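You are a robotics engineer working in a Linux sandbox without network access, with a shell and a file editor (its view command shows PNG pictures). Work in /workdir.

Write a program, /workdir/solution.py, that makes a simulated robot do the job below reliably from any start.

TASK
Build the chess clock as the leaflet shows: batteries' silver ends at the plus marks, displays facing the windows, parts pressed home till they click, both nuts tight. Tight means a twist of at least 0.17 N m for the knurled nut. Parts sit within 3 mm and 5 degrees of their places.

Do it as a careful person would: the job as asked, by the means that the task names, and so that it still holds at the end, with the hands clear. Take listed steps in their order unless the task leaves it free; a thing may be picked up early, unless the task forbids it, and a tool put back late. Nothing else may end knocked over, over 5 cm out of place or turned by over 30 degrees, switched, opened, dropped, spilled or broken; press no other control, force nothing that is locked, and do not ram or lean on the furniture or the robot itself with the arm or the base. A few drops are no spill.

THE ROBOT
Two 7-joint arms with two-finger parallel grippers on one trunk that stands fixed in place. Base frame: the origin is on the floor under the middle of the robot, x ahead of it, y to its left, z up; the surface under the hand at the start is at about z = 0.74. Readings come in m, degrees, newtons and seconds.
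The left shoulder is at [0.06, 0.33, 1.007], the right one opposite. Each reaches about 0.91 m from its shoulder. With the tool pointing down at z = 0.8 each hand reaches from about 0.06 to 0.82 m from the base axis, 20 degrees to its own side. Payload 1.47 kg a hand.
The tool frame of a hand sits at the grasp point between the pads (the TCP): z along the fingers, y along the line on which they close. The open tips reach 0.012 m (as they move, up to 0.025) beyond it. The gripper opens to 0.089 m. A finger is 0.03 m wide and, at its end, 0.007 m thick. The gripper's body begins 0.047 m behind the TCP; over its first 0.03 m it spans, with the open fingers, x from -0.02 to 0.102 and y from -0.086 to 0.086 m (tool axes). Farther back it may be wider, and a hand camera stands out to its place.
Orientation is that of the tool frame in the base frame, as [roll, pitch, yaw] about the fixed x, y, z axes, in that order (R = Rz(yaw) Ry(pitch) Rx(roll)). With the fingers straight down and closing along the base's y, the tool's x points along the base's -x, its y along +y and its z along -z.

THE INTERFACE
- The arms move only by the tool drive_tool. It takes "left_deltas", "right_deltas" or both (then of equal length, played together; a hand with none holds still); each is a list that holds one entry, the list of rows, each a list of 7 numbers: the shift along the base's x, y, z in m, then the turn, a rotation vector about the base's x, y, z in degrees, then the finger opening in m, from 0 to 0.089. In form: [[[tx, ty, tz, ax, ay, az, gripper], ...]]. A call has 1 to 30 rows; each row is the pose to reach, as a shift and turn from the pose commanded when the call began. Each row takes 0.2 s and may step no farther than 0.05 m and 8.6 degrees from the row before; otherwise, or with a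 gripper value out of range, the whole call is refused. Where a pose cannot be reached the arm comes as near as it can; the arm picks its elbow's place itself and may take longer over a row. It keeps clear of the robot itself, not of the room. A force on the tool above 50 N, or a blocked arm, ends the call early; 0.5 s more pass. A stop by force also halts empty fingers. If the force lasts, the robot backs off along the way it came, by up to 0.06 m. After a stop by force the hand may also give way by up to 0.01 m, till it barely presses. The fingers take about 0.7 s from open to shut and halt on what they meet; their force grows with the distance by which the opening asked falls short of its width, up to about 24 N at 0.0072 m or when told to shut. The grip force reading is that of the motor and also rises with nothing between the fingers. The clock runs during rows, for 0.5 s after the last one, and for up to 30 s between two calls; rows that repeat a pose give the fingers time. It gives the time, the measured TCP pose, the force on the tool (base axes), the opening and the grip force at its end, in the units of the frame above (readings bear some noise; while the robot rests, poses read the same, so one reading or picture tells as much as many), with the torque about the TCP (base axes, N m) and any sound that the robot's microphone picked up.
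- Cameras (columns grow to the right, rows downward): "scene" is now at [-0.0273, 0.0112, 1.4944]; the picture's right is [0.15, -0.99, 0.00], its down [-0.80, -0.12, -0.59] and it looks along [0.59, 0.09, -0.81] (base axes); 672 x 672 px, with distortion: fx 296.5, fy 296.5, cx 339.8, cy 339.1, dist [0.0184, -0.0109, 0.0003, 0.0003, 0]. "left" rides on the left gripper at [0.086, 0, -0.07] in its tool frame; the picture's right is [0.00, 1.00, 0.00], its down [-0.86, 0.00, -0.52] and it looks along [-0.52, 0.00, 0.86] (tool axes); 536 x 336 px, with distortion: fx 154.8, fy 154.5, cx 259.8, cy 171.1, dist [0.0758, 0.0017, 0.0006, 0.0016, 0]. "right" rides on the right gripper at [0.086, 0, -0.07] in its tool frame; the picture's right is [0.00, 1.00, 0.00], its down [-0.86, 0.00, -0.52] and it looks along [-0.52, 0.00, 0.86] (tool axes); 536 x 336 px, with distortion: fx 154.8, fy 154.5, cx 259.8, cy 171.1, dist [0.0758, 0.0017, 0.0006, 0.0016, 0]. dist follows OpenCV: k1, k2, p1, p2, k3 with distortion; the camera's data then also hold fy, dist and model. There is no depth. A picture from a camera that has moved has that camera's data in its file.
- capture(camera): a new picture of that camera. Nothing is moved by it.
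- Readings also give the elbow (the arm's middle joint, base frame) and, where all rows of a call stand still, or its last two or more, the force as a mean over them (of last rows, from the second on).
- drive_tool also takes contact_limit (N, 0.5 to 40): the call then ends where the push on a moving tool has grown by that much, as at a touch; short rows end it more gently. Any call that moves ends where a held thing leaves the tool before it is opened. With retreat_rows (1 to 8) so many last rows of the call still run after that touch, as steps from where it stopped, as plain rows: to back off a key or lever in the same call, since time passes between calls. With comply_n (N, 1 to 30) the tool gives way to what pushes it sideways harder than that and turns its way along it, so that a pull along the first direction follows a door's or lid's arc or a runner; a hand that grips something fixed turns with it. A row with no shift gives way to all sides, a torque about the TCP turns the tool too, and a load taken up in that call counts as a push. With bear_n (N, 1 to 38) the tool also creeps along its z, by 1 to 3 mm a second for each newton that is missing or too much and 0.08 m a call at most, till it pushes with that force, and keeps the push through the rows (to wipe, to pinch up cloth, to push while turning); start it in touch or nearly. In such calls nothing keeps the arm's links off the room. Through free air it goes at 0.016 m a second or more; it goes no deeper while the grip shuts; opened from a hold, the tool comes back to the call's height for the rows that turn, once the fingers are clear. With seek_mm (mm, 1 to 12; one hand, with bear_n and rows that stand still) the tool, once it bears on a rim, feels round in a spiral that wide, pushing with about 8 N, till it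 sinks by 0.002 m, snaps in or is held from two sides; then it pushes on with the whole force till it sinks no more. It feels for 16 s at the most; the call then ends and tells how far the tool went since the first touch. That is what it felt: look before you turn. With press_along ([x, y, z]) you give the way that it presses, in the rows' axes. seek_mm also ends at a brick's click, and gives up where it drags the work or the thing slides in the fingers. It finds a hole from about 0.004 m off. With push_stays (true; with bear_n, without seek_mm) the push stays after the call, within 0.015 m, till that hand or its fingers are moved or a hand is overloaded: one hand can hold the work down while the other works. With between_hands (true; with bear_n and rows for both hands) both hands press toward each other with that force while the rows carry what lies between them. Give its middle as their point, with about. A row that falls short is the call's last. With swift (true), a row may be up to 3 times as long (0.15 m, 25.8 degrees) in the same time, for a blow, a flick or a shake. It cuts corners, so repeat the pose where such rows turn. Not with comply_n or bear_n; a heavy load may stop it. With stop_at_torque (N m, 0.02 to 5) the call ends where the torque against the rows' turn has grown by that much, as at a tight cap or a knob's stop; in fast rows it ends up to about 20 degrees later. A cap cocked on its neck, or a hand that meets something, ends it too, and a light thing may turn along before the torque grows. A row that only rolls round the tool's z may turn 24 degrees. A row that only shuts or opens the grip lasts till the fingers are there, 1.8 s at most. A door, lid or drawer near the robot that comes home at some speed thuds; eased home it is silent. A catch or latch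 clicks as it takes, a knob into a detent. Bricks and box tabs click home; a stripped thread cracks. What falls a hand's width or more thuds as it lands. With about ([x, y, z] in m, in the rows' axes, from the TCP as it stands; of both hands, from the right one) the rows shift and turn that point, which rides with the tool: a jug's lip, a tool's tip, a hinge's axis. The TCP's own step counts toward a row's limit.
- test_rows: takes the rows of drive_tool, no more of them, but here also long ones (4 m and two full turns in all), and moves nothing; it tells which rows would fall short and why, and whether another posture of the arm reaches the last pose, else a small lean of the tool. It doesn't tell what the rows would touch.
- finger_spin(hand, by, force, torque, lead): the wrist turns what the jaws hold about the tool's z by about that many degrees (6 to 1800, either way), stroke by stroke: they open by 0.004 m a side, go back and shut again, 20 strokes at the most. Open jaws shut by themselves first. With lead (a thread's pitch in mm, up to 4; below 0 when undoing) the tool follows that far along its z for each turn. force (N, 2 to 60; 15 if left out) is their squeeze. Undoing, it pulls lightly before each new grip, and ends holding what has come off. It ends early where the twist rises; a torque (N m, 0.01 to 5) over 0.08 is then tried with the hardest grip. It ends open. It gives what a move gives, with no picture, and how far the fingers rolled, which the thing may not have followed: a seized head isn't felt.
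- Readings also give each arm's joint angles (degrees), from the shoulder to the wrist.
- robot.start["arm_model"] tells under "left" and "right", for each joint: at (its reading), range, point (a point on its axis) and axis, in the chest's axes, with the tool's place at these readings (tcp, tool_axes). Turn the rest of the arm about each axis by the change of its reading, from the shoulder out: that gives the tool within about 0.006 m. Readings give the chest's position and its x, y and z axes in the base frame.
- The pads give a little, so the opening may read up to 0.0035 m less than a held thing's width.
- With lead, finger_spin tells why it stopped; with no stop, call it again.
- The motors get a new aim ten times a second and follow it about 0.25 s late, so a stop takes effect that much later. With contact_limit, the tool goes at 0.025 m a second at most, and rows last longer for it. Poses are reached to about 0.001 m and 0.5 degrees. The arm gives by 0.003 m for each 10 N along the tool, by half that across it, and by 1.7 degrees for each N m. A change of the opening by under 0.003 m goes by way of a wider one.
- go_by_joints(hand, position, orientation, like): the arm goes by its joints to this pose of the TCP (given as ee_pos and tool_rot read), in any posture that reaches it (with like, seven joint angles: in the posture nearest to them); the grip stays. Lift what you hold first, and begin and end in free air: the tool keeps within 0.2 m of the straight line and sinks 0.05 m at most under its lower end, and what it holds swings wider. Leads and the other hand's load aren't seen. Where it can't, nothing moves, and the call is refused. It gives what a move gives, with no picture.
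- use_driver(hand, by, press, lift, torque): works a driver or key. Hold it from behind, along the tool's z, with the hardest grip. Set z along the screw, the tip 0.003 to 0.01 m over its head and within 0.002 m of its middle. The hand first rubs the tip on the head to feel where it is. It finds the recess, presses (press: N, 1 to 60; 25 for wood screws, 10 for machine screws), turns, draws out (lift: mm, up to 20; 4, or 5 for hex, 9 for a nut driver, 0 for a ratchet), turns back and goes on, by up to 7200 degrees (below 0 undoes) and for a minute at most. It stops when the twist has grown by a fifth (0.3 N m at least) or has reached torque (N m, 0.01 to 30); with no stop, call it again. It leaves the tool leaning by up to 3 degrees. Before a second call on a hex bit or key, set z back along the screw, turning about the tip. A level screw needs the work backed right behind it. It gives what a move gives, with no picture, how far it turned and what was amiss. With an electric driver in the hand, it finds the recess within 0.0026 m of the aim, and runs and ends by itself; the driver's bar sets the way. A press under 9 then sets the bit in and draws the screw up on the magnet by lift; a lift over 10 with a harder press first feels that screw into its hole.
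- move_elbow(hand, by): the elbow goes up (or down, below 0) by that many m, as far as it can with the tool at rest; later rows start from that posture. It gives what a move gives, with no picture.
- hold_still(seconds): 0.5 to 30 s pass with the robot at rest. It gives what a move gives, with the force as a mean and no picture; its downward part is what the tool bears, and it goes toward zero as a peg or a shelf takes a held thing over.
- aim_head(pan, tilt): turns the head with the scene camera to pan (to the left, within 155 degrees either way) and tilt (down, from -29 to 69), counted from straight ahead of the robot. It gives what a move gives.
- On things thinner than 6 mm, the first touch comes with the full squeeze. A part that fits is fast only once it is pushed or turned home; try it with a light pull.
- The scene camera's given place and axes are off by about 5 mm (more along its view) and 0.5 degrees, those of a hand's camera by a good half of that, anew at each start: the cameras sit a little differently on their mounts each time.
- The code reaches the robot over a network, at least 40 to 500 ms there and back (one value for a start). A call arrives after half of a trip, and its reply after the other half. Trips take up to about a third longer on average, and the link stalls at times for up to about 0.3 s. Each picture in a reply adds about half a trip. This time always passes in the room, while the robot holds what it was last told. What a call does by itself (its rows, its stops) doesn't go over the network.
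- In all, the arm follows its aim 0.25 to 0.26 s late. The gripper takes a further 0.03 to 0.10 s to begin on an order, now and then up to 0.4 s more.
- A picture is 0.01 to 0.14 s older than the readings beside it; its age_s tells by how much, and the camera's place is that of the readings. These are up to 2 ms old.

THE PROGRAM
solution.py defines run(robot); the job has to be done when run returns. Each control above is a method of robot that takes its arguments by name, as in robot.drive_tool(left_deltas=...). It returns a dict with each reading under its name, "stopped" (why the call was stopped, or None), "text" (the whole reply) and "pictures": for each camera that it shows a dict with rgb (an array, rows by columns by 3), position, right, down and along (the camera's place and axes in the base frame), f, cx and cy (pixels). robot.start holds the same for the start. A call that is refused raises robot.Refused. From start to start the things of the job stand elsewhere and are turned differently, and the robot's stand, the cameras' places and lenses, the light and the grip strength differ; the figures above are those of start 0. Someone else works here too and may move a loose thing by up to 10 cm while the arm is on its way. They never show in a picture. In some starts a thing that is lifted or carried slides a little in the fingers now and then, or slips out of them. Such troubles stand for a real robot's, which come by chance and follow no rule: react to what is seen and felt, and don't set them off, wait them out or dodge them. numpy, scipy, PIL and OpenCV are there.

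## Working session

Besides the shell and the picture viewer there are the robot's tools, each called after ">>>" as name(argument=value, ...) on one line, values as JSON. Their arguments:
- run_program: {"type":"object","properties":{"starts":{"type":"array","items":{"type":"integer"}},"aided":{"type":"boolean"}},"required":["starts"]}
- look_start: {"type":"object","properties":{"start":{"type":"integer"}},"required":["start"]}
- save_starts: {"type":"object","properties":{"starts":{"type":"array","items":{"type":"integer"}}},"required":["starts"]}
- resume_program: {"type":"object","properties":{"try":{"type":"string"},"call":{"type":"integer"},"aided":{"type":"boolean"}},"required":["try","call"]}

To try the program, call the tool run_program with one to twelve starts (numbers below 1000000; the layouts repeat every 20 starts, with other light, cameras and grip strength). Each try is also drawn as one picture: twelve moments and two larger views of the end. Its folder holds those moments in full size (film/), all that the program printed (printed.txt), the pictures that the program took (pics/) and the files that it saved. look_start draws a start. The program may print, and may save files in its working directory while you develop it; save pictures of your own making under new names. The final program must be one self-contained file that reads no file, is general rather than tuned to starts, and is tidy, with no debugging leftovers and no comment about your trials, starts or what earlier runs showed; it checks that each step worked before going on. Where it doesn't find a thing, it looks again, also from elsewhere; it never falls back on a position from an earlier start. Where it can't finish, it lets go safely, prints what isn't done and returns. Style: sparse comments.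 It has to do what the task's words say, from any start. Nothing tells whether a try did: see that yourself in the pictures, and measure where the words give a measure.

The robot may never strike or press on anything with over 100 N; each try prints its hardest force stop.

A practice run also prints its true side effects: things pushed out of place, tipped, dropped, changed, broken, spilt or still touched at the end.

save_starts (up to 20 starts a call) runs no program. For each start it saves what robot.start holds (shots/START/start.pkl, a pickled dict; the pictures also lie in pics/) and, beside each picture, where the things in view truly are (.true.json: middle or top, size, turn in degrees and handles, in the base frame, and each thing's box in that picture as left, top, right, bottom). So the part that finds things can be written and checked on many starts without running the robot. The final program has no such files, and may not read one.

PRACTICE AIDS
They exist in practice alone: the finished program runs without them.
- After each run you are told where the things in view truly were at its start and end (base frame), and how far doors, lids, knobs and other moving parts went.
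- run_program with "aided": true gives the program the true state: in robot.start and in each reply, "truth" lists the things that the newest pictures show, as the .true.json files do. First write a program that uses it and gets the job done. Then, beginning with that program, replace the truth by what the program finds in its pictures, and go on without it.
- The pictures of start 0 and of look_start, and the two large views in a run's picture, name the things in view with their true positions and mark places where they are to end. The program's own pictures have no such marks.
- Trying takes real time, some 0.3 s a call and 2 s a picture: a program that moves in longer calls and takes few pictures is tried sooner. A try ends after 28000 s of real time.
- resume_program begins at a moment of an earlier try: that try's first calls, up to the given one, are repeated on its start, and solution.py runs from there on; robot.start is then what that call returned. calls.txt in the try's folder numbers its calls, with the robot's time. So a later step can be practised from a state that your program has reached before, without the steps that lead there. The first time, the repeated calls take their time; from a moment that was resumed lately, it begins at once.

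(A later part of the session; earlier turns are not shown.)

```bash
cd /workdir && cat src/h_job.py
```

```text
# ---------------------------------------------------------------- handling parts

class Handler(Scout):
    """Picks parts up, measures how they are held and changes the hold."""

    def pick(self, thing, grasp):
        hand, root = grasp.hand, thing.carrier or thing
        closing = (thing.pose @ grasp.tool)[:3, 1]
        back = unit(UP - closing[2] * closing)
        self.bring(hand, shift(*0.06 * back) @ thing.pose @ grasp.tool, grasp.opening)
        before = thing.pose
        self.table.update(hand.look(), thing.middle, 0.07)
        if thing.pose is None or apart(thing.shape, before, thing.pose) > 0.012:
            raise Trouble('it is not where it was')
        goal = thing.pose @ grasp.tool
        free = hand.approach(shift(*0.022 * back) @ goal, 0.001) and hand.approach(goal)
        result = self.table.refine(hand.look(), root, root.pose)
        _log('  between', free, round(result.support, 2), result.count, _d(inv(root.pose) @ result.pose))  #dbg
        if result.support < 0.4 and result.count > 40 and not thing.fallen:
            raise Trouble('it is not between the fingers')
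        if free or norm((hand.pose - goal)[:3, 3]) < 0.003:
            hand.grip(0.0)
        slip = (inv(hand.pose) @ goal)[:3, 3]
        _log('gripped', thing.name, hand.read('width'), slip / MM, hand.read('ft_force'))  #dbg
        thing.haunts += [thing.pose] * (thing.carrier is not None)
        if abs(hand.read('width') - grasp.width) > 0.0032:
            hand.grip(grasp.opening)
            thing.lose(fallen=True)
            raise Trouble('the fingers did not close on it')
        thing.put(hand, shift(slip[0], 0, slip[2]) @ grasp.held)
        hand.loaded = True
        hand.go(shift(*0.01 * back) @ hand.aim, shift(*0.02 * back) @ hand.aim, step=0.015)

    def nudge(self, thing):
        """Pushes a part that no grasp fits away from what hems it in."""
        cost, hand, start, move = min(Planner(self.table, thing).shoves(self.hands, thing.pose), key=first, default=[np.inf] * 4)
        _log('NUDGE', thing.name, cost, move)  #dbg
        if cost > HOPELESS:
            raise Defeat('neither hand can get at it')
        self.bring(hand, shift(z=0.06) @ start, 0.0)
        if hand.approach(start):
            hand.play(hand.path([shift(*move) @ hand.aim], 0.005), contact_limit=4)
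            thing.put(None, shift(*(hand.pose - start)[:2, 3]) @ thing.pose)
        thing.lose(fallen=True)
        hand.rise(0.08)

    def check_hold(self, hand, view):
        """Measures where the part is between the fingers; tells whether it is about where it was."""
        thing = self.load(hand)
        shots, slack = [(view, hand.pose, self.table.bodies(thing))], np.array([0.001, 0.0008, 0.0004, 0.1, 0.3, 0.4])
        result, *rivals = (fit([(thing.shape, SAME)], place, shots, slack) for place in thing.places())
        _log('hold', thing.name, round(result.support, 2), result.count, ((result.pose - thing.place)[:3, 3] / MM).round(1), np.degrees(rotvec_of(result.pose @ inv(thing.place))).round(2), _true(thing.name, carry(hand.pose @ result.pose, thing.shape.middle), hand.pose))  #dbg
        _show(view, [(thing.shape, hand.pose @ result.pose)], self.table.bodies(thing), 'hold')  #dbg
        steady = result.count < 20 or result.support > 0.45 and apart(thing.shape, thing.place, result.pose) < 0.0027
        if result.support > 0.6 and result.count > 30:
            thing.place = result.pose
        return steady and all(rival.weight() < 1.1 * result.weight() for rival in rivals)

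    def measure(self, thing, shots, steady):
        """Measures from views of another camera how the part is held, widely unless the hold is steady."""
        shape, starts = thing.shape, thing.places()
        if not steady:
            evidence = [(Evidence(view, carry(frame @ thing.place, shape.middle), 1.3 * shape.radius + 0.012,
                                  shape.radius / 20, []), frame) for view, frame, _ in shots]
            guesses = [shift(z=z) @ turned(thing.place, [0, pitch, 0], 0.02 * UP)
                       for z, pitch in lattice([-0.003, 0.002, 0.008], np.linspace(-0.5, 0.5, 11))]
            starts += climb(lambda T: sum(e.support(shape, frame @ T) for e, frame in evidence), shape, guesses,
                            np.array([0.002, 0, 0.002, 0, 4, 0]), 3)
            starts += [shift(z=z) @ thing.place for z in np.arange(-0.027, 0.009, 0.0025)] + guesses[3:8]
        keyed = thing.name == 'buzzer'
        slack = np.array([0.003, 0.001, 0.003, 0.5, 5, 20 if keyed else 0.5])

        def best_of(places):
            return max((fit([(shape, SAME)], T, shots, slack, (6, 4, 3, 2, 2)) for T in places), key=Fit.weight)

        best = best_of(starts)
        if keyed:
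            best = best_of(best.pose @ pose(yaw=yaw) for yaw in range(0, 90, 15))
        _log('  shown', round(best.support, 2), best.count, _d(inv(thing.place) @ best.pose), _true(thing.name, carry(shots[-1][1] @ best.pose, shape.middle), shots[-1][1]))  #dbg
        for v, F, _ in shots: _show(v, [(shape, F @ best.pose)], [], 'shown')  #dbg
        if best.support > 0.4:
            thing.place = best.pose

    def present(self, hand, steady):
        """Shows the held part to the other hand's camera."""
        thing, watcher = self.load(hand), self.other(hand)
        stage = np.array([0.42, -0.1 * hand.sign, self.table.z + 0.265])
        swings = (78, 102) if thing.shape.radius < 0.025 else (0, 25)
        hand.travel(pose(stage + [0, 0.16 * hand.sign, 0.02], 180 + swings[0] * hand.sign) @ DOWN, self.table.z + 0.2)
        post = stage - [0, (0.014 + 0.4 * thing.shape.radius * thing.large) * hand.sign, 0.072]
        watcher.travel(pose(post, -90 * hand.sign, 80) @ DOWN, post[2])
        shots = []
        for swing in swings:
            T = pose(stage, 180 + swing * hand.sign) @ DOWN
            part = T @ thing.place
            T = turned(T, unit(np.cross(part[:3, 2], UP)) * np.radians(min(tilt_of(part), 20)))
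            hand.go(centred(thing.shape, T @ thing.place, stage) @ inv(thing.place))
            shots.append((watcher.look(), hand.pose, None))
        self.measure(thing, shots, steady)
        hand.go(shift(y=0.12 * hand.sign) @ hand.aim)
        self.park(watcher)

    def hand_over(self, giver, holds):
        """Passes the part to the other hand, which takes it in one of these holds."""
        thing, taker = self.load(giver), self.other(giver)
        width, body = thing.kind.width * MM, gripper(giver.read('width')).points
        body = carry(inv(thing.place), body[body[:, 2] < -0.02])
        options = []
        for rank, held in enumerate(holds):
            cost = rank / 4 - 300 * gripper(width + 0.012).distance(carry(held, body))
            for lean, roll in product((90, 65, 45, 20, 0), range(0, 360, 30)):
                T = pose(yaw=-90 * giver.sign, pitch=-lean) @ pose(yaw=roll) @ DOWN
                part = centred(thing.shape, T @ thing.place, np.array([0.45, 0, self.table.z + 0.26]))
                options.append((cost + giver.strain(part @ inv(thing.place)) + taker.strain(part @ inv(held)), part, held))
        cost, part, held = min(options, key=first)
        _log('HANDOVER', thing.name, cost, giver.posture(part @ inv(thing.place)).round(2), taker.posture(part @ inv(held)).round(2))  #dbg
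        if not np.isfinite(cost):
            return self.set_down(giver)
        self.park(taker)
        giver.travel(part @ inv(thing.place), self.table.z + 0.22)
        ready = part @ inv(held) @ shift(z=-0.04)
        taker.go(shift(y=0.12 * taker.sign) @ ready, ready, opening=width + 0.012)
        self.measure(thing, [(hand.look(), giver.pose, None) for hand in self.hands], True)
        taker.approach(thing.pose @ inv(held))
        taker.grip(0.0)
        _log('  taken', taker.read('width'), _d(inv(taker.pose) @ thing.pose @ inv(held)), taker.read('ft_force'))  #dbg
        taken = abs(taker.read('width') - width) < 0.002
        if taken:
            slip = (inv(taker.pose) @ thing.pose - held)[:3, 3]
            thing.put(taker, shift(slip[0], 0, slip[2]) @ held)
            taker.loaded = True
        leaver = giver if taken else taker
        leaver.grip(max(leaver.read('width'), 0 if taken else width) + 0.01)
        away = leaver.aim @ shift(z=-0.05)
        leaver.go(away, shift(y=0.1 * leaver.sign) @ away, step=0.015)
        return self.park(leaver)

    def free_spot(self, thing, hand):
        """A clear place on the table that this hand reaches, and if it can be, the other one too."""
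        table = self.table
        points = np.concatenate([carry(T, shape.points[::9]) for shape, T in table.bodies(thing)] + [table.surface[~table.bare]])
        spots = table.surface[table.inland(table.surface) > thing.shape.radius + 0.04][::3]
        spots = spots[np.abs(norm((spots - hand.shoulder)[:, :2]) - 0.48) < 0.19]
        room = np.array([norm(points[:, :2] - spot[:2]).min() for spot in spots]) - thing.shape.radius
        far = norm(spots - self.other(hand).shoulder)
        return spots[np.argmin(np.maximum(far, 0.68) - 6 * np.minimum(room, 0.04))]

    def set_down(self, hand, seats=(), sure=False):
        """Puts the held part on a free spot, upright if the hold allows it and turned to suit the seats."""
        thing, opening = self.load(hand), hand.read('width') + 0.008
        spot, planner = self.free_spot(thing, hand), Planner(self.table, thing)
        options = []
        for yaw, (penalty, attitude) in product(range(0, 360, 30), ((0, SAME), (3 * AWKWARD, DOWN @ thing.place))):
            rest = grounded(thing.shape, centred(thing.shape, pose(yaw=yaw) @ attitude, spot), self.table.z)
            if seats and thing.kind.symmetry and not penalty:
                penalty = min(planner.best(self.hands, rest, seats, (0, 8, -8)).cost, 2 * AWKWARD)
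            options.append((penalty + planner.cost(hand, rest @ inv(thing.place), opening, 0.08), rest))
        rest = min(options, key=first)[1]
        _log('SETDOWN', thing.name, spot, tilt_of(rest), min(options, key=first)[0])  #dbg
        self.bring(hand, shift(z=0.035) @ rest @ inv(thing.place))
        hand.lower(0.038, 2.5, 0.002)
        hand.grip(opening)
        thing.put(None, rest)
        if not sure or tilt_of(rest) > 1:
            thing.lose(fallen=True)
        hand.rise(0.06)

    def back_off(self):
        """Lifts the hands off the work and takes note of a part that has left them."""
        for hand in self.hands:
            thing = self.load(hand)
            if thing and (hand.read('width') < 0.002 or not hand.loaded):
                _log('LOST', thing.name, thing.middle)  #dbg
                thing.lose(fallen=True)
                hand.grip(max(hand.opening, 0.004))
            if hand.pose[2, 3] < self.table.z + 0.15:
                hand.rise(self.table.z + 0.16 - hand.pose[2, 3])
        if norm((self.hands[0].pose - self.hands[1].pose)[:3, 3]) < 0.2:
            for hand in self.hands:
                away = hand.aim @ shift(z=-0.04)
                hand.go(away, shift(y=0.1 * hand.sign) @ away)


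# ---------------------------------------------------------------- the job

# The leaflet's steps: part, seat on the board in mm, and turn.
STEPS = [('buzzer', (0, 24, 12), 0), ('timer', (0, -14, 12.4), 90),
         ('battery', (27.5, 42, 12), -90), ('battery', (27.5, -42, 12), -90),
         ('display', (-30, 44, 12), -90), ('display', (-30, -44, 12), -90),
         ('long panel', (39, 0, 10), 90), ('window panel', (-39, 0, 10), 90),
         ('short panel', (0, 86, 10), 0), ('short panel', (0, -86, 10), 0),
         ('top panel', (0, 0, 60), -90), ('nut', (40, 87, 65), 0), ('nut', (40, -87, 65), 0),
         ('white button', (0, 52, 66.5), 0), ('black button', (0, -52, 66.5), 0),
         ('yellow button', (30, 0, 66.5), 0), ('red button', (-30, 0, 66.5), 0)]
THREAD, PITCH = 6, 1.0      # mm
TWISTS = (0.24, 0.24, 0.24, 0.21, 0.21, 0.19)   # N m; less where the fingers slip on the knurl


class Job(Handler):
    def seats(self, thing, seat):
        symmetry = 90 if thing.name == 'buzzer' and thing.carrier else thing.kind.symmetry
        return [self.board.pose @ seat @ turn for turn in equivalents(symmetry)]

    def gap(self, thing, seat):
        """How far the part still stands above its seat."""
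        return (inv(self.board.pose @ seat) @ thing.pose)[2, 3]

    def fetch(self, thing, seat):
        """Picks the part up; one that no hand can take to its seat is first moved nearer."""
        if thing.name == 'top panel':
            self.orient_top(self.look_over(thing.middle), thing)
        planner, seats = Planner(self.table, thing), self.seats(thing, seat)
        grasp = Grasp(np.inf)
        if tilt_of(thing.pose) < 5:
            grasp = planner.best(self.hands, thing.pose, seats, **dict(leans=(0,)) if thing.name == 'nut' else {})
        if grasp.cost > AWKWARD and thing.fallen:
            grasp = min(grasp, planner.rescue(self.hands, thing.pose, seats), key=lambda g: g.cost)
        relayed = grasp.cost > AWKWARD and not thing.fallen and thing.name not in WALLS
        if relayed:
            spot = self.free_spot(thing, min(self.hands, key=lambda hand: norm(thing.middle - hand.shoulder)))
            grasp = planner.best(self.hands, thing.pose, [pose(spot, yaw) for yaw in range(0, 360, 30)])
        _log('PLAN', thing.name, round(grasp.cost, 2), grasp.hand and (grasp.hand.side, grasp.opening, grasp.hand.posture(thing.pose @ grasp.tool).round(2), _d(grasp.held)), 'RELAY' * bool(relayed))  #dbg
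        if grasp.cost > HOPELESS:
            self.nudge(thing)
            return
        self.pick(thing, grasp)
        if relayed:
            self.set_down(grasp.hand, seats, sure=True)

    def align(self, hand, seat, measured):
        """Brings the held part to just above its seat."""
        thing = self.load(hand)
        depth = thing.kind.depth * MM

        def above(height):
            return shift(z=height) @ self.board.pose @ seat @ inv(thing.place)

        high = max(depth + 0.025, 0.09 - seat[2, 3])
        aside = -0.1 * self.board.pose[:3, 0] * (thing.name == 'top panel')
        self.bring(hand, shift(*aside) @ above(high))
        if not self.check_hold(hand, self.follow_board(hand)) and not measured:
            raise Trouble('it has moved in the fingers')
        if apart(thing.shape, thing.pose, above(high) @ thing.place) > 0.006:
            hand.travel(above(high), hand.aim[2, 3])
        hand.approach(above(depth + 0.002), 0.0007 if 'panel' in thing.name else 0.0012)

    def wiggle(self, hand, length, sink=0.0, drift=0.0, **options):
        """Rubs the part lightly around on its seat's rim; it ends lower by sink and farther along by drift."""
        part, rows = self.load(hand).pose, []
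        for t in np.linspace(0, 1, 29)[1:]:
            size = min(1, 5 * t, 5 * (1 - t))
            move = size * np.array([length * np.sin(7 * np.pi * t), 0.0013 * np.sin(9 * np.pi * t), 0])
            move += np.sqrt(t) * np.array([drift, 0, -sink])
            rows.append(part @ pose(move, 0.4 * size * np.sin(4 * np.pi * t)) @ inv(part) @ hand.aim)
        hand.drive(rows, **options)

    def slide_in(self, hand, thing, seat):
        """Feels a panel into its grooves or over its studs, and pushes it down."""
        wall, rubs = thing.name in WALLS, 0
        while (force := hand.probe(0.0012)) or self.gap(thing, seat) > (thing.kind.depth - 3) * MM:
            if force and rubs == 4:
                raise Trouble('it did not enter')
            if force:
                rubs += 1
                free_end = np.clip(hand.torque_about(thing.pose[:3, 3]) @ thing.pose[:3, 1] / 0.1, -1, 1)
                _log('  rests', _d(inv(self.board.pose @ seat) @ thing.pose), hand.read('mean force'), round(free_end, 1))  #dbg
                self.wiggle(hand, 0.0016 if wall else 0.0013, (5.5 - force) * 0.0003, wall * free_end * 0.0008)
        hand.lower(self.gap(thing, seat) + 0.012, 10, 0.003)
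        _log('push', _d(inv(self.board.pose @ seat) @ thing.pose))  #dbg
        if self.gap(thing, seat) > (thing.kind.short + 2) * MM:
            raise Trouble('it sticks')
        hand.grip(hand.read('width') + RELEASE)

    def lay_in(self, hand, battery, seat):
        """Dips the flat end into the holder, draws it to its contact, lays the battery down and presses it home."""
        clicks, home = self.rig.clicks, self.board.pose @ seat
        way = [home @ shift(along * MM, 0, gap * MM) @ turned(SAME, [0, -np.radians(dip), 0], BATTERY.middle)
               for along, gap, dip in ((1.2, 17, 8), (1.2, 10.5, 8), (-1.5, 10.5, 8), (-1.8, 6, 0))]
        hand.go(*(T @ inv(battery.place) for T in way), step=0.0015)
        _log('  laid', _d(inv(home) @ battery.pose), hand.read('mean force'), hand.read('ft_torque'))  #dbg
        hand.lower(0.003, 3, 0.0008)
        _log('  laid', _d(inv(home) @ battery.pose), hand.read('ft_force'))  #dbg
        hand.grip(hand.read('width') + RELEASE)
        battery.put(None, battery.pose)
        hand.rise(0.025)
        if _TRUTH: _v = hand.look(); _log('  lies', _true('battery', carry(home, BATTERY.middle), home))  #dbg
        tip = carry(hand.aim, [np.clip(-0.09 * hand.aim[2, 0], -0.015, 0.015), 0, tip_reach(0)])
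        hand.grip(0.0)
        hand.approach(shift(*battery.middle + 0.012 * UP - tip) @ hand.aim, np.inf)
        hand.lower(0.018, 18, 0.001)
        _log('  pressed', (carry(inv(home) @ hand.pose, [0, 0, tip_reach(0)]) / MM).round(1))  #dbg
        if self.rig.clicks == clicks:
            battery.lose(fallen=True)
            raise Trouble('it did not click home')

    def press_in(self, hand, thing, seat):
        clicks = self.rig.clicks
        hand.drive([hand.aim] * 3, bear_n=14, seek_mm=3, press_along=[0, 0, -1])
        _log('seek', _d(inv(self.board.pose @ seat) @ thing.pose))  #dbg
        if self.rig.clicks == clicks and self.gap(thing, seat) < thing.kind.depth * MM - 0.002:
            hand.lower(self.gap(thing, seat) + 0.009, 20, 0.001)
            _log('push', _d(inv(self.board.pose @ seat) @ thing.pose))  #dbg
        if self.rig.clicks == clicks:
            raise Trouble('it did not click home')
        hand.grip(hand.read('width') + RELEASE)

    def screw_on(self, hand, nut, seat):
        """Sets the nut on its stud and runs it down until it is tight."""
        hand.lower(0.008, 2.5, 0.0006)
        _log('touch', _d(inv(self.board.pose @ seat) @ nut.pose))  #dbg
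        for length in (0.0012, 0.002):
            if self.gap(nut, seat) > (THREAD + 1) * MM:
                self.wiggle(hand, length, bear_n=2.5, press_along=[0, 0, -1])
                _log('wiggle', _d(inv(self.board.pose @ seat) @ nut.pose))  #dbg
        if self.gap(nut, seat) > (THREAD + 2) * MM:
            raise Trouble('it did not go on its stud')
        hand.loaded, rolled, wide = False, 0, nut.kind.width * MM + 0.012
        nut.put(self.board, shift(z=THREAD * MM) @ seat)
        for torque in TWISTS:
            centre = nut.pose @ holding(nut.kind, 0, 0)
            if rolled or norm((hand.pose - centre)[:3, 3] * (1, 1, 0.5)) > 0.0016:
                hand.grip(wide)
                hand.approach(turned(centre, np.radians(yaw_of(hand.pose @ inv(centre))) * UP))
            reply = self.rig.call('finger_spin', hand=hand.side, by=900, lead=PITCH, torque=torque)
            hand.aim, hand.opening = hand.pose, wide
            rolled += reply['fingers rolled']
            nut.put(self.board, shift(z=max(0, THREAD - rolled / 360 * PITCH) * MM) @ seat)
            self.table.track(hand.look(), self.board)
            _log('   nut', rolled, reply['stopped'], _true('nut', nut.middle, SAME))  #dbg
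            if 'twist' in (reply['stopped'] or '') and self.gap(nut, seat) < 0.002:
                return
            if hand.read('width') < nut.kind.width * MM:
                break
        hand.rise(0.08)
        self.verify(hand, nut)
        raise Defeat('it does not come tight')

    def verify(self, hand, thing):
        """Makes sure by sight that the part is where it has been put on the board."""
        result = self.table.refine(self.follow_board(hand), thing, thing.pose)
        _log('  verify', thing.name, round(result.support, 2), result.count, round(apart(thing.shape, thing.pose, result.pose) / MM, 1))  #dbg
        if result.count > 40 and (result.support < 0.3 or norm((thing.pose - result.pose)[:3, 3]) > 0.003):
            found = self.survey(thing, thing.middle)
            if found is not None and norm(carry(found, thing.shape.middle) - thing.middle) > 0.005:
                thing.put(None, found)
                thing.fallen = True
                raise Trouble('it is not in its place')

    def insert(self, hand, seat, measured):
        thing = self.load(hand)
        self.align(hand, seat, measured)
        method = {'nut': self.screw_on, 'battery': self.lay_in, 'panel': self.slide_in}
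        method.get(thing.name.split()[-1], self.press_in)(hand, thing, seat)
        thing.put(self.board, seat)
        hand.rise(0.08)
        self.verify(hand, thing)
        _log('DONE', thing.name, 'board', _d(self.board.pose), _true(thing.name, thing.middle, self.board.pose))  #dbg

    def advance(self, thing, seat):
        """Takes the part one stage nearer to its seat, from wherever it is."""
        if thing.carrier not in self.hands:
            if thing.pose is None:
                self.find(thing.carrier or thing)
                _log('FOUND', thing.name, thing.middle, round(tilt_of(thing.pose)), _true(thing.name, thing.middle, SAME))  #dbg
            if 'panel' in thing.name and min(apart(thing.shape, thing.pose, T) for T in self.seats(thing, seat)) < 0.0025:
                return thing.put(self.board, seat)
            thing.misses = 0
            return self.fetch(thing, seat)
        hand, planner = thing.carrier, Planner(self.table, thing)
        steady = self.check_hold(hand, hand.look()) and not thing.misses
        if thing.misses < 3 and (not steady or thing.name == 'buzzer'):
            self.present(hand, steady)
        cost, goal = planner.placing(hand, thing.place, hand.read('width'), self.seats(thing, seat))
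        off_axis = thing.name == 'nut' and (norm(thing.place[:2, 3]) > 0.0025 or tilt_of(thing.place @ DOWN) > 4)
        _log('  onward', steady, round(cost, 1), off_axis)  #dbg
        if cost < 2 * AWKWARD and thing.misses < 3 and not off_axis:
            thing.misses += 1
            return self.insert(hand, inv(self.board.pose) @ goal, not steady)
        holds = planner.free_holds(thing.place, hand.read('width'))
        return self.hand_over(hand, holds) if holds else self.set_down(hand)

    def fit_part(self, thing, seat):
        troubled = False
        thing.haunts = [self.board.pose @ seat]
        for _ in range(30):
            try:
                if troubled:
                    self.back_off()
                troubled = False
                if thing.carrier is self.board:
                    return
                self.advance(thing, seat)
            except Trouble as trouble:
                print(f'The {thing.name}: {trouble}.')
                _log('TROUBLE', thing.name, trouble)  #dbg
                troubled = True
        raise Defeat('too many attempts have failed')

    def withdraw(self):
        """Lets go of whatever is held and takes the hands away."""
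        with suppress(Trouble):
            self.back_off()
        for hand in sorted(self.hands, key=lambda h: not h.loaded):
            with suppress(Trouble):
                if hand.loaded:
                    self.set_down(hand)
                self.park(hand)

    def build(self):
        steps = list(STEPS)
        try:
            self.prepare()
            while steps:
                name, at, yaw = steps[0]
                thing = next(t for t in self.table.things if t.name == name and t.carrier is not self.board)
                self.fit_part(thing, pose(np.array(at) * MM, 90 * self.plus_side(at[1]) if name == 'battery' else yaw))
                del steps[0]
            print('The clock is built.')
        except (Trouble, Defeat) as reason:
            print(f'Stopped at the {steps[0][0]}: {reason}. Not fitted:', ', '.join(step[0] for step in steps))
        self.withdraw()


def run(robot):
    Job(robot).build()
```

```bash
cd /workdir && cat src/e_robot.py src/f_plan.py
```

```text
# ---------------------------------------------------------------- the robot

ARM_SPAN, WRIST_BACK, WRIST_ASIDE = 0.636, 0.247, 0.076


class Rig:
    """The robot and its latest readings."""

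    def __init__(self, robot):
        self.robot, self.reading, self.clicks = robot, dict(robot.start), 0
        self.hands = [Hand(self, 'left', 1), Hand(self, 'right', -1)]

    def call(self, control, **arguments):
        try:
            reply = getattr(self.robot, control)(**arguments)
        except self.robot.Refused as refusal:
            raise Trouble(f'{control} was refused: {refusal}') from refusal
        self.reading.update(reply)
        self.clicks += any(line.startswith('heard') and ('snap' in line or 'click' in line)
                           for line in reply['text'].splitlines())
        return reply

    def look(self, camera, mount, bias=0.0):
        picture = self.call('capture', camera=camera)['pictures'][camera]
        picture = {**picture, 'position': np.add(picture['position'], bias)}
        return View(picture, mount, [(gripper(hand.read('width')), hand.pose) for hand in self.hands])


class Hand:
    """A posture is x, y, z, the camera's bearing from the shoulder's side, and the lean about x and y."""

    def __init__(self, rig, side, sign):
        self.rig, self.side, self.sign = rig, side, sign
        self.shoulder = np.add(rig.reading['chest position'], rig.reading['arm_model'][side]['point'][0])
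        self.mount, self.bias = np.zeros(6), np.zeros(3)
        self.aim, self.opening, self.loaded = self.pose, min(self.read('width'), 0.089), False

    def read(self, name):
        return self.rig.reading[f'{self.side}_{name}']

    @property
    def pose(self):
        return pose(self.read('ee_pos') + self.bias, *self.read('tool_rot')[::-1])

    def look(self):
        return self.rig.look(self.side, self.mount, self.bias)

    def azimuth(self, at):
        return np.degrees(np.arctan2(at[1] - self.shoulder[1], at[0] - self.shoulder[0]))

    def posture(self, T):
        lean = unit(np.cross(-UP, T[:3, 2])) * tilt_of(T @ DOWN)
        yaw = yaw_of(turned(T, -np.radians(lean)) @ DOWN)
        return np.array([*T[:3, 3], (yaw - self.azimuth(T[:3, 3])) % 360, *lean[:2]])

    def posed(self, posture):
        return turned(pose(posture[:3], posture[3] + self.azimuth(posture)) @ DOWN, np.radians([*posture[4:], 0]))

    def radial(self, azimuth, radius, z, lean=0.0):
        """The pose with a straight wrist and the fingers leaning outward."""
        return pose([*self.shoulder[:2], z], azimuth) @ pose([radius, 0, 0], 180, lean) @ DOWN

    def span(self, T):
        flange = T[:3, 3] - WRIST_BACK * T[:3, 2] - self.shoulder
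        along = flange @ T[:3, 2]
        return np.hypot(along, norm(flange - along * T[:3, 2]) - WRIST_ASIDE)

    def reaches(self, T):
        return 0.15 < self.span(T) < ARM_SPAN and 25 < self.posture(T)[3] < 335

    def within_reach(self, T):
        """The pose, drawn in toward the shoulder as far as is needed."""
        inward = unit((self.shoulder - T[:3, 3]) * (1, 1, 0))
        for _ in range(4):
            T = shift(*inward * max(0, self.span(T) - ARM_SPAN - 0.004)) @ T
        return T

    def strain(self, T):
        """How awkward a pose is in which the hand meets the other one in the air."""
        ahead, outward, up = T[:3, 2] * (1, self.sign, 1)
        if not self.reaches(T) or abs(ahead) > 0.55 or outward > 0.1 or up > 0.1:
            return np.inf
        return ((self.posture(T)[3:5].sum() - 180) / 110) ** 4 + 3 * abs(ahead)

    def drive(self, poses, opening=None, **options):
        """Plays the poses as rows; gives the reason if they did not run to their end."""
        self.opening = self.opening if opening is None else opening
        rows = [[*(T[:3, 3] - self.aim[:3, 3]), *np.degrees(rotvec_of(T @ inv(self.aim))), self.opening]
                for T in poses]
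        reply = self.rig.call('drive_tool', **{f'{self.side}_deltas': [np.array(rows).tolist()]}, **options)
        fell_short = 'out of reach' in reply['text']
        self.aim = self.pose if reply['stopped'] or fell_short or 'bear_n' in options else poses[-1]
        if self.loaded and self.read('width') < 0.002:
            raise Trouble('it has left the fingers')
        if 'left the tool' in (reply['stopped'] or ''):
            return self.drive(poses[np.abs(poses - self.aim).sum((1, 2)).argmin():], **options)
        if fell_short and norm((self.pose - poses[-1])[:3, 3]) > 0.008:
            return 'out of reach'
        return reply['stopped']

    def path(self, waypoints, step):
        here, poses = self.posture(self.aim), []
        by_joint = 180 + self.sign * self.read('joint angles')[6]
        here[3] = by_joint + wrap(here[3] - by_joint)
        for there in map(self.posture, waypoints):
            count = int(norm(there[:3] - here[:3]) / step) + 1
            while True:
                leg = [self.posed(p) for p in np.linspace(here, there, count + 1)]
                if all(norm(rotvec_of(b @ inv(a))) < np.radians(7.9) for a, b in zip(leg, leg[1:])):
                    break
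                count += 1 + count // 8
            here, poses = there, poses + leg[1:]
        return poses

    def play(self, poses, opening=None, **options):
        """Like drive, for any number of poses."""
        calls = (self.drive(poses[begin:begin + 22], opening, **options) for begin in range(0, len(poses), 22))
        return next(filter(None, calls), None)

    def go(self, *waypoints, opening=None, step=0.035):
        waypoints = [self.within_reach(T) for T in waypoints]
        stopped = self.play([self.within_reach(T) for T in self.path(waypoints, step)] + [waypoints[-1]] * 2, opening)
        if stopped:
            raise Trouble(f'the {self.side} hand did not arrive: {stopped}')

    def approach(self, goal, tolerance=0.0007):
        """Moves gently to the goal until the measured pose agrees with it; tells whether the way was free."""
        for attempt in range(6):
            if self.play(self.path([goal @ shift(z=-0.002), goal], 0.005) + [goal], contact_limit=6):
                return False
            error, turn = (self.pose - goal)[:3, 3], rotvec_of(self.pose @ inv(goal))
            if norm(error * (1, 1, 0.6)) < tolerance and norm(turn) < 8 * tolerance:
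                break
            self.aim = shift(*0.6 * error) @ turned(goal, 0.5 * turn)
        _log('  settled', attempt, (error / MM).round(1), np.degrees(turn).round(2))  #dbg
        return True

    def lower(self, distance, limit, step):
        """Goes down until the push reaches the limit; tells whether it did."""
        goal = shift(z=-distance) @ self.aim
        return bool(self.drive(self.path([goal], max(step, distance / 27)) + [goal] * 2, contact_limit=limit))

    def rise(self, distance):
        self.go(shift(z=min(distance / 2, 0.01)) @ self.aim, shift(z=distance) @ self.aim, step=0.015)

    def probe(self, distance):
        """Goes down a little; gives the force with which something then bears the tool up."""
        self.drive([shift(z=-distance) @ self.aim] * 5)
        force = np.array(self.read('mean force'))
        return force[2] * (force[2] > 0.55 + 0.2 * norm(force[:2]))

    def torque_about(self, point):
        return self.read('ft_torque') + np.cross(self.pose[:3, 3] - point, self.read('mean force'))

    def untwist(self):
        """Brings the upper arm's roll, which drifts from move to move, back to its middle."""
        roll = self.sign * (self.posture(self.aim)[3] - 180)
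        like = [float(-self.sign * self.azimuth(self.aim[:3, 3])), 10, 0, 100, 0, 75, float(roll)]
        with suppress(Trouble):
            self.rig.call('go_by_joints', hand=self.side, position=self.read('ee_pos'),
                          orientation=self.read('tool_rot'), like=like)
            self.aim = self.pose

    def travel(self, goal, height, opening=None):
        """Goes up to that height, across and down again."""
        if abs(self.read('joint angles')[2]) > (70 if self.loaded else 35):
            self.rise(max(0, height + 0.04 - self.aim[2, 3]))
            self.untwist()
        up, over = (shift(z=max(0, height - T[2, 3])) @ T for T in (self.aim, goal))
        if opening is not None and self.aim[2, 3] < height - 0.01:
            self.go(up)
        self.go(up, over, goal, opening=opening)

    def grip(self, opening):
        self.loaded = False
        self.drive([self.aim] * 2, opening)


# ---------------------------------------------------------------- choosing how to hold a part

HULL = np.array([[117, 18, -58], [117, -18, -58], [-62, 25, -80], [-62, -25, -80], [0, 68, -45], [0, -68, -45]]) * MM
CAMERA = np.array([0.086, 0, -0.07])
RELEASE = 0.004
AWKWARD, HOPELESS = 12, 50      # costs


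@dataclass
class Grasp:
    cost: float
    hand: Hand = None
    tool: np.ndarray = None     # the tool's pose in the part's frame while it grips
    held: np.ndarray = None     # the part's pose in the tool's frame once it is lifted
    width: float = 0
    opening: float = 0


def equivalents(symmetry):
    return [pose(yaw=yaw) for yaw in range(0, 360, symmetry or 15)]


def holding(kind, offset, lean):
    """The tool's pose in the part's frame; leaning fingers hold it near their lower corner."""
    aside, slope = 7 * np.sign(lean), np.radians(abs(lean))
    bite = min(kind.bite, (kind.pinch - kind.floor - 8 * np.sin(slope)) / np.cos(slope))
    back = tip_reach(kind.width * MM) - bite * MM
    return pose([offset * MM, 0, kind.pinch * MM], pitch=lean) @ shift(-aside * MM, 0, back) @ DOWN


@lru_cache(maxsize=None)
def usual_holds(kind):
    """The part's poses in the tool's frame when it is held straight, ever nearer to the finger tips."""
    return [inv(pose([0, 0, lift * MM], yaw) @ holding(kind, offset, 0)) for lift in (0, 2, 4)[:1 + 2 * (kind.bite > 3)]
            for offset in kind.offsets for yaw in range(0, 360, 180 if kind.symmetry else 45)]


def finger_tips(tool, width):
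    return carry(tool, lattice([-0.015, 0.015], [-width / 2 - 0.008, width / 2 + 0.008], [tip_reach(width)]))


def pinches(kind, source):
    """All ways to pinch a part from above as it lies: cost, the tool's pose in the part's frame, and width."""
    down = -source[2, :3]
    axes = [UP] + [pose(yaw=yaw)[:3, 0] for yaw in range(0, 180, 90 if kind.symmetry else 30)]
    for axis, lean in product([a for a in axes if abs(a @ down) < 0.7], (0, 15, -15, 30, -30)):
        frame, across = np.eye(4), unit(np.cross(axis, down))
        frame[:3, :3] = np.stack([across, axis, np.cross(across, axis)], 1) @ pose(pitch=lean)[:3, :3]
        x, y, z = carry(inv(frame), kind.shape.points).T
        depths = z.min() + np.array([3, 4, 5, 6, 8, 10, 12, 14, 17, 20]) * MM
        for centre, tip in product(np.linspace(x.min() - 0.012, x.max() + 0.012, 25), depths):
            inset = np.minimum(0.015 - np.abs(x - centre), tip - z)
            if inset.max() < 2 * MM:
                continue
            low, high = y[inset > -0.9 * MM].min(), y[inset > -0.9 * MM].max()
            overlap = min(inset[y < low + 0.05 * MM].max(), inset[y > high - 0.05 * MM].max(), 7 * MM)
            if overlap > 2 * MM and 0.003 < high - low < 0.075:
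                cost = 0.016 / overlap + abs(lean) / 8 + 6 * abs(axis @ down) + 40 * abs(centre - x.mean())
                tool = frame @ shift(centre, (low + high) / 2, tip - tip_reach(high - low))
                yield from ((cost, tool @ turn, high - low) for turn in equivalents(180))


class Planner:
    def __init__(self, table, thing):
        self.table, self.kind, self.bodies = table, thing.kind, table.bodies(thing)
        self.width = self.kind.width * MM
        self.settles = thing.name != 'timer'
        self.points = np.concatenate([carry(T, shape.points) for shape, T in self.bodies])

    def cost(self, hand, T, opening, rise):
        """How awkward it is to come down to this pose from that far above."""
        hull = carry(T, HULL)
        if T[2, 2] > -0.65 or hull[:, 2].min() < self.table.z + 0.008:
            return np.inf
        if not (hand.reaches(T) and hand.reaches(shift(z=rise) @ T)):
            return np.inf
        gap = gripper(opening).distance(carry(inv(T), self.points))
        hull = hull[:, None, :2] - self.table.walls[:, :2] - [0.3, 0] * (hull[:, None, 2:] - self.table.z)
        beyond = hull[..., 0][np.abs(hull[..., 1]) < 0.02].max(initial=-1)
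        return (max(0, 1 - gap / 0.008) ** 2 * 3 + max(0, -gap) * 5000 + max(0, beyond + 0.02) * 150
                + ((hand.posture(T)[3] - 180) / 150) ** 4 / 2)

    def placing(self, hand, held, width, seats):
        """The cost and pose of the best of these equally good seats."""
        lowest, options = finger_tips(inv(held), width)[:, 2].min() / MM, [(np.inf, seats[0])]
        for short, seat in product({0, self.kind.short}, seats):
            if lowest + short > self.kind.floor - 2:
                tool = shift(z=short * MM) @ seat @ inv(held)
                options.append((short / 3 + self.cost(hand, tool, width + RELEASE, 0.09), seat))
        return min(options, key=first)

    def picking(self, hand, source, tool):
        """A part that is barely in reach is gripped askew; most parts settle between the pads as they lift."""
        options = [Grasp(np.inf)]
        for turn in equivalents(self.kind.symmetry):
            for askew in (0, 3, -3, 6, -6, 9, -9):
                gripping = turn @ turned(tool, [np.radians(askew), 0, 0], UP * self.kind.pinch * MM)
                eye = carry(source @ gripping, CAMERA)
                blind = cast(self.bodies, eye, carry(source, [UP * self.kind.pinch * MM]) - eye)[0][0] < 1
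                for play in (0.016, 0.008):
                    opening = self.width + play
                    cost = self.cost(hand, source @ gripping, opening, 0.1) + 0.008 / play + 2 * blind
                    cost += abs(askew) * (0.5 if self.settles else 2)
                    options.append(Grasp(cost, hand, gripping, inv(tool), self.width, opening))
                if np.isfinite(options[-1].cost):
                    break
        return min(options, key=lambda grasp: grasp.cost)

    def best(self, hands, source, seats, leans=(0, 8, -8, 16, -16, 26, -26, 36, -36)):
        """The best grasp for a part that stands upright."""
        best = Grasp(np.inf)
        turns = equivalents(180 if self.kind.symmetry == 360 else 360)
        for lean, hand, offset, turn in product(leans, hands, self.kind.offsets, turns):
            tool = turn @ holding(self.kind, offset, lean)
            cost = abs(lean) / 6 + abs(offset) / 30
            if cost < best.cost:
                cost += self.placing(hand, inv(tool), self.width, seats)[0]
            if cost < best.cost:
                grasp = self.picking(hand, source, tool)
                grasp.cost += cost + norm(source[:3, 3] - hand.shoulder)
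                best = min(best, grasp, key=lambda g: g.cost)
        return best

    def free_holds(self, held, width):
        """The usual holds, deepest first, that are left to the other hand while one holds the part like this."""
        points, holds = gripper(width).points[::3], usual_holds(self.kind)
        for part, margin in ((points[:, 2] > 0, 0.0015), (points[:, 2] < -0.02, 0.007)):
            near = carry(inv(held), points[part])
            holds = [T for T in holds if gripper(self.width).distance(carry(T, near)) > margin]
        return holds

    def rescue(self, hands, source, seats):
        """The best grasp for a part in any attitude: to fit it, else to hand it over, else to get it clear."""
        best = Grasp(np.inf)
        for cost, tool, width in sorted(pinches(self.kind, source), key=first):
            if cost > best.cost:
                break
            T, tips = source @ tool, finger_tips(source @ tool, width)
            if tips[:, 2].min() < self.table.z + 0.0007:
                continue
            for hand, other in (hands, hands[::-1]):
                onward = self.placing(hand, inv(tool), width, seats[::1 + len(seats) // 6])[0]
                if onward > AWKWARD and cost + AWKWARD < best.cost:
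                    holds = self.free_holds(inv(tool), width)[:4]
                    handed = min((self.placing(other, held, self.width, seats[:2])[0] for held in holds), default=np.inf)
                    onward = AWKWARD + (min(handed, 6) if holds else AWKWARD)
                if cost + onward < best.cost and cast(self.bodies, T[:3, 3], tips - T[:3, 3])[0].min() > 1.02:
                    for play in (0.012, 0.006):
                        total = cost + onward + 2 * self.cost(hand, T, width + play, 0.08) + 0.008 / play
                        best = min(best, Grasp(total, hand, tool, inv(tool), width, width + play), key=lambda g: g.cost)
        return best

    def shoves(self, hands, source):
        """Pushes that take a hemmed-in part to more room: cost, hand, the tool's first pose, and the move."""
        shape = self.kind.shape
        outline, middle = carry(source, shape.points[::3]), carry(source, shape.middle)
        bottom = max(outline[:, 2].min(), self.table.z)
        obstacles = self.points[self.points[:, 2] > bottom + 0.002]
        level = source[:, np.abs(source[2, :3]).argmin()]
        for yaw in np.degrees(np.arctan2(level[1], level[0])) + np.arange(0, 360, 30):
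            way = pose(yaw=yaw)[:3, 0]
            behind = middle + way * (((outline - middle) @ way).min() - 0.011)
            for move in np.outer([0.02, 0.04, 0.06, 0.08, 0.1], way):
                moved = outline + move + 0.001 * UP
                if min(s.distance(carry(inv(T), moved)) for s, T in self.bodies) < -0.0005 or self.table.inland(moved).min() < 0.02:
                    break
                near = carry(inv(source), obstacles - move)
                crowd = ((near > shape.low - 0.02) & (near < shape.high + 0.02)).all(1).sum()
                for hand, turn in product(hands, (90, -90)):
                    T = pose([*behind[:2], bottom + 0.0012 + tip_reach(0)], yaw + turn) @ DOWN
                    cost = max(self.cost(hand, shift(*share * move) @ T, 0, 0.08) for share in (0, 0.5, 1))
                    yield cost + np.sqrt(crowd) + 30 * norm(move), hand, T, move
```

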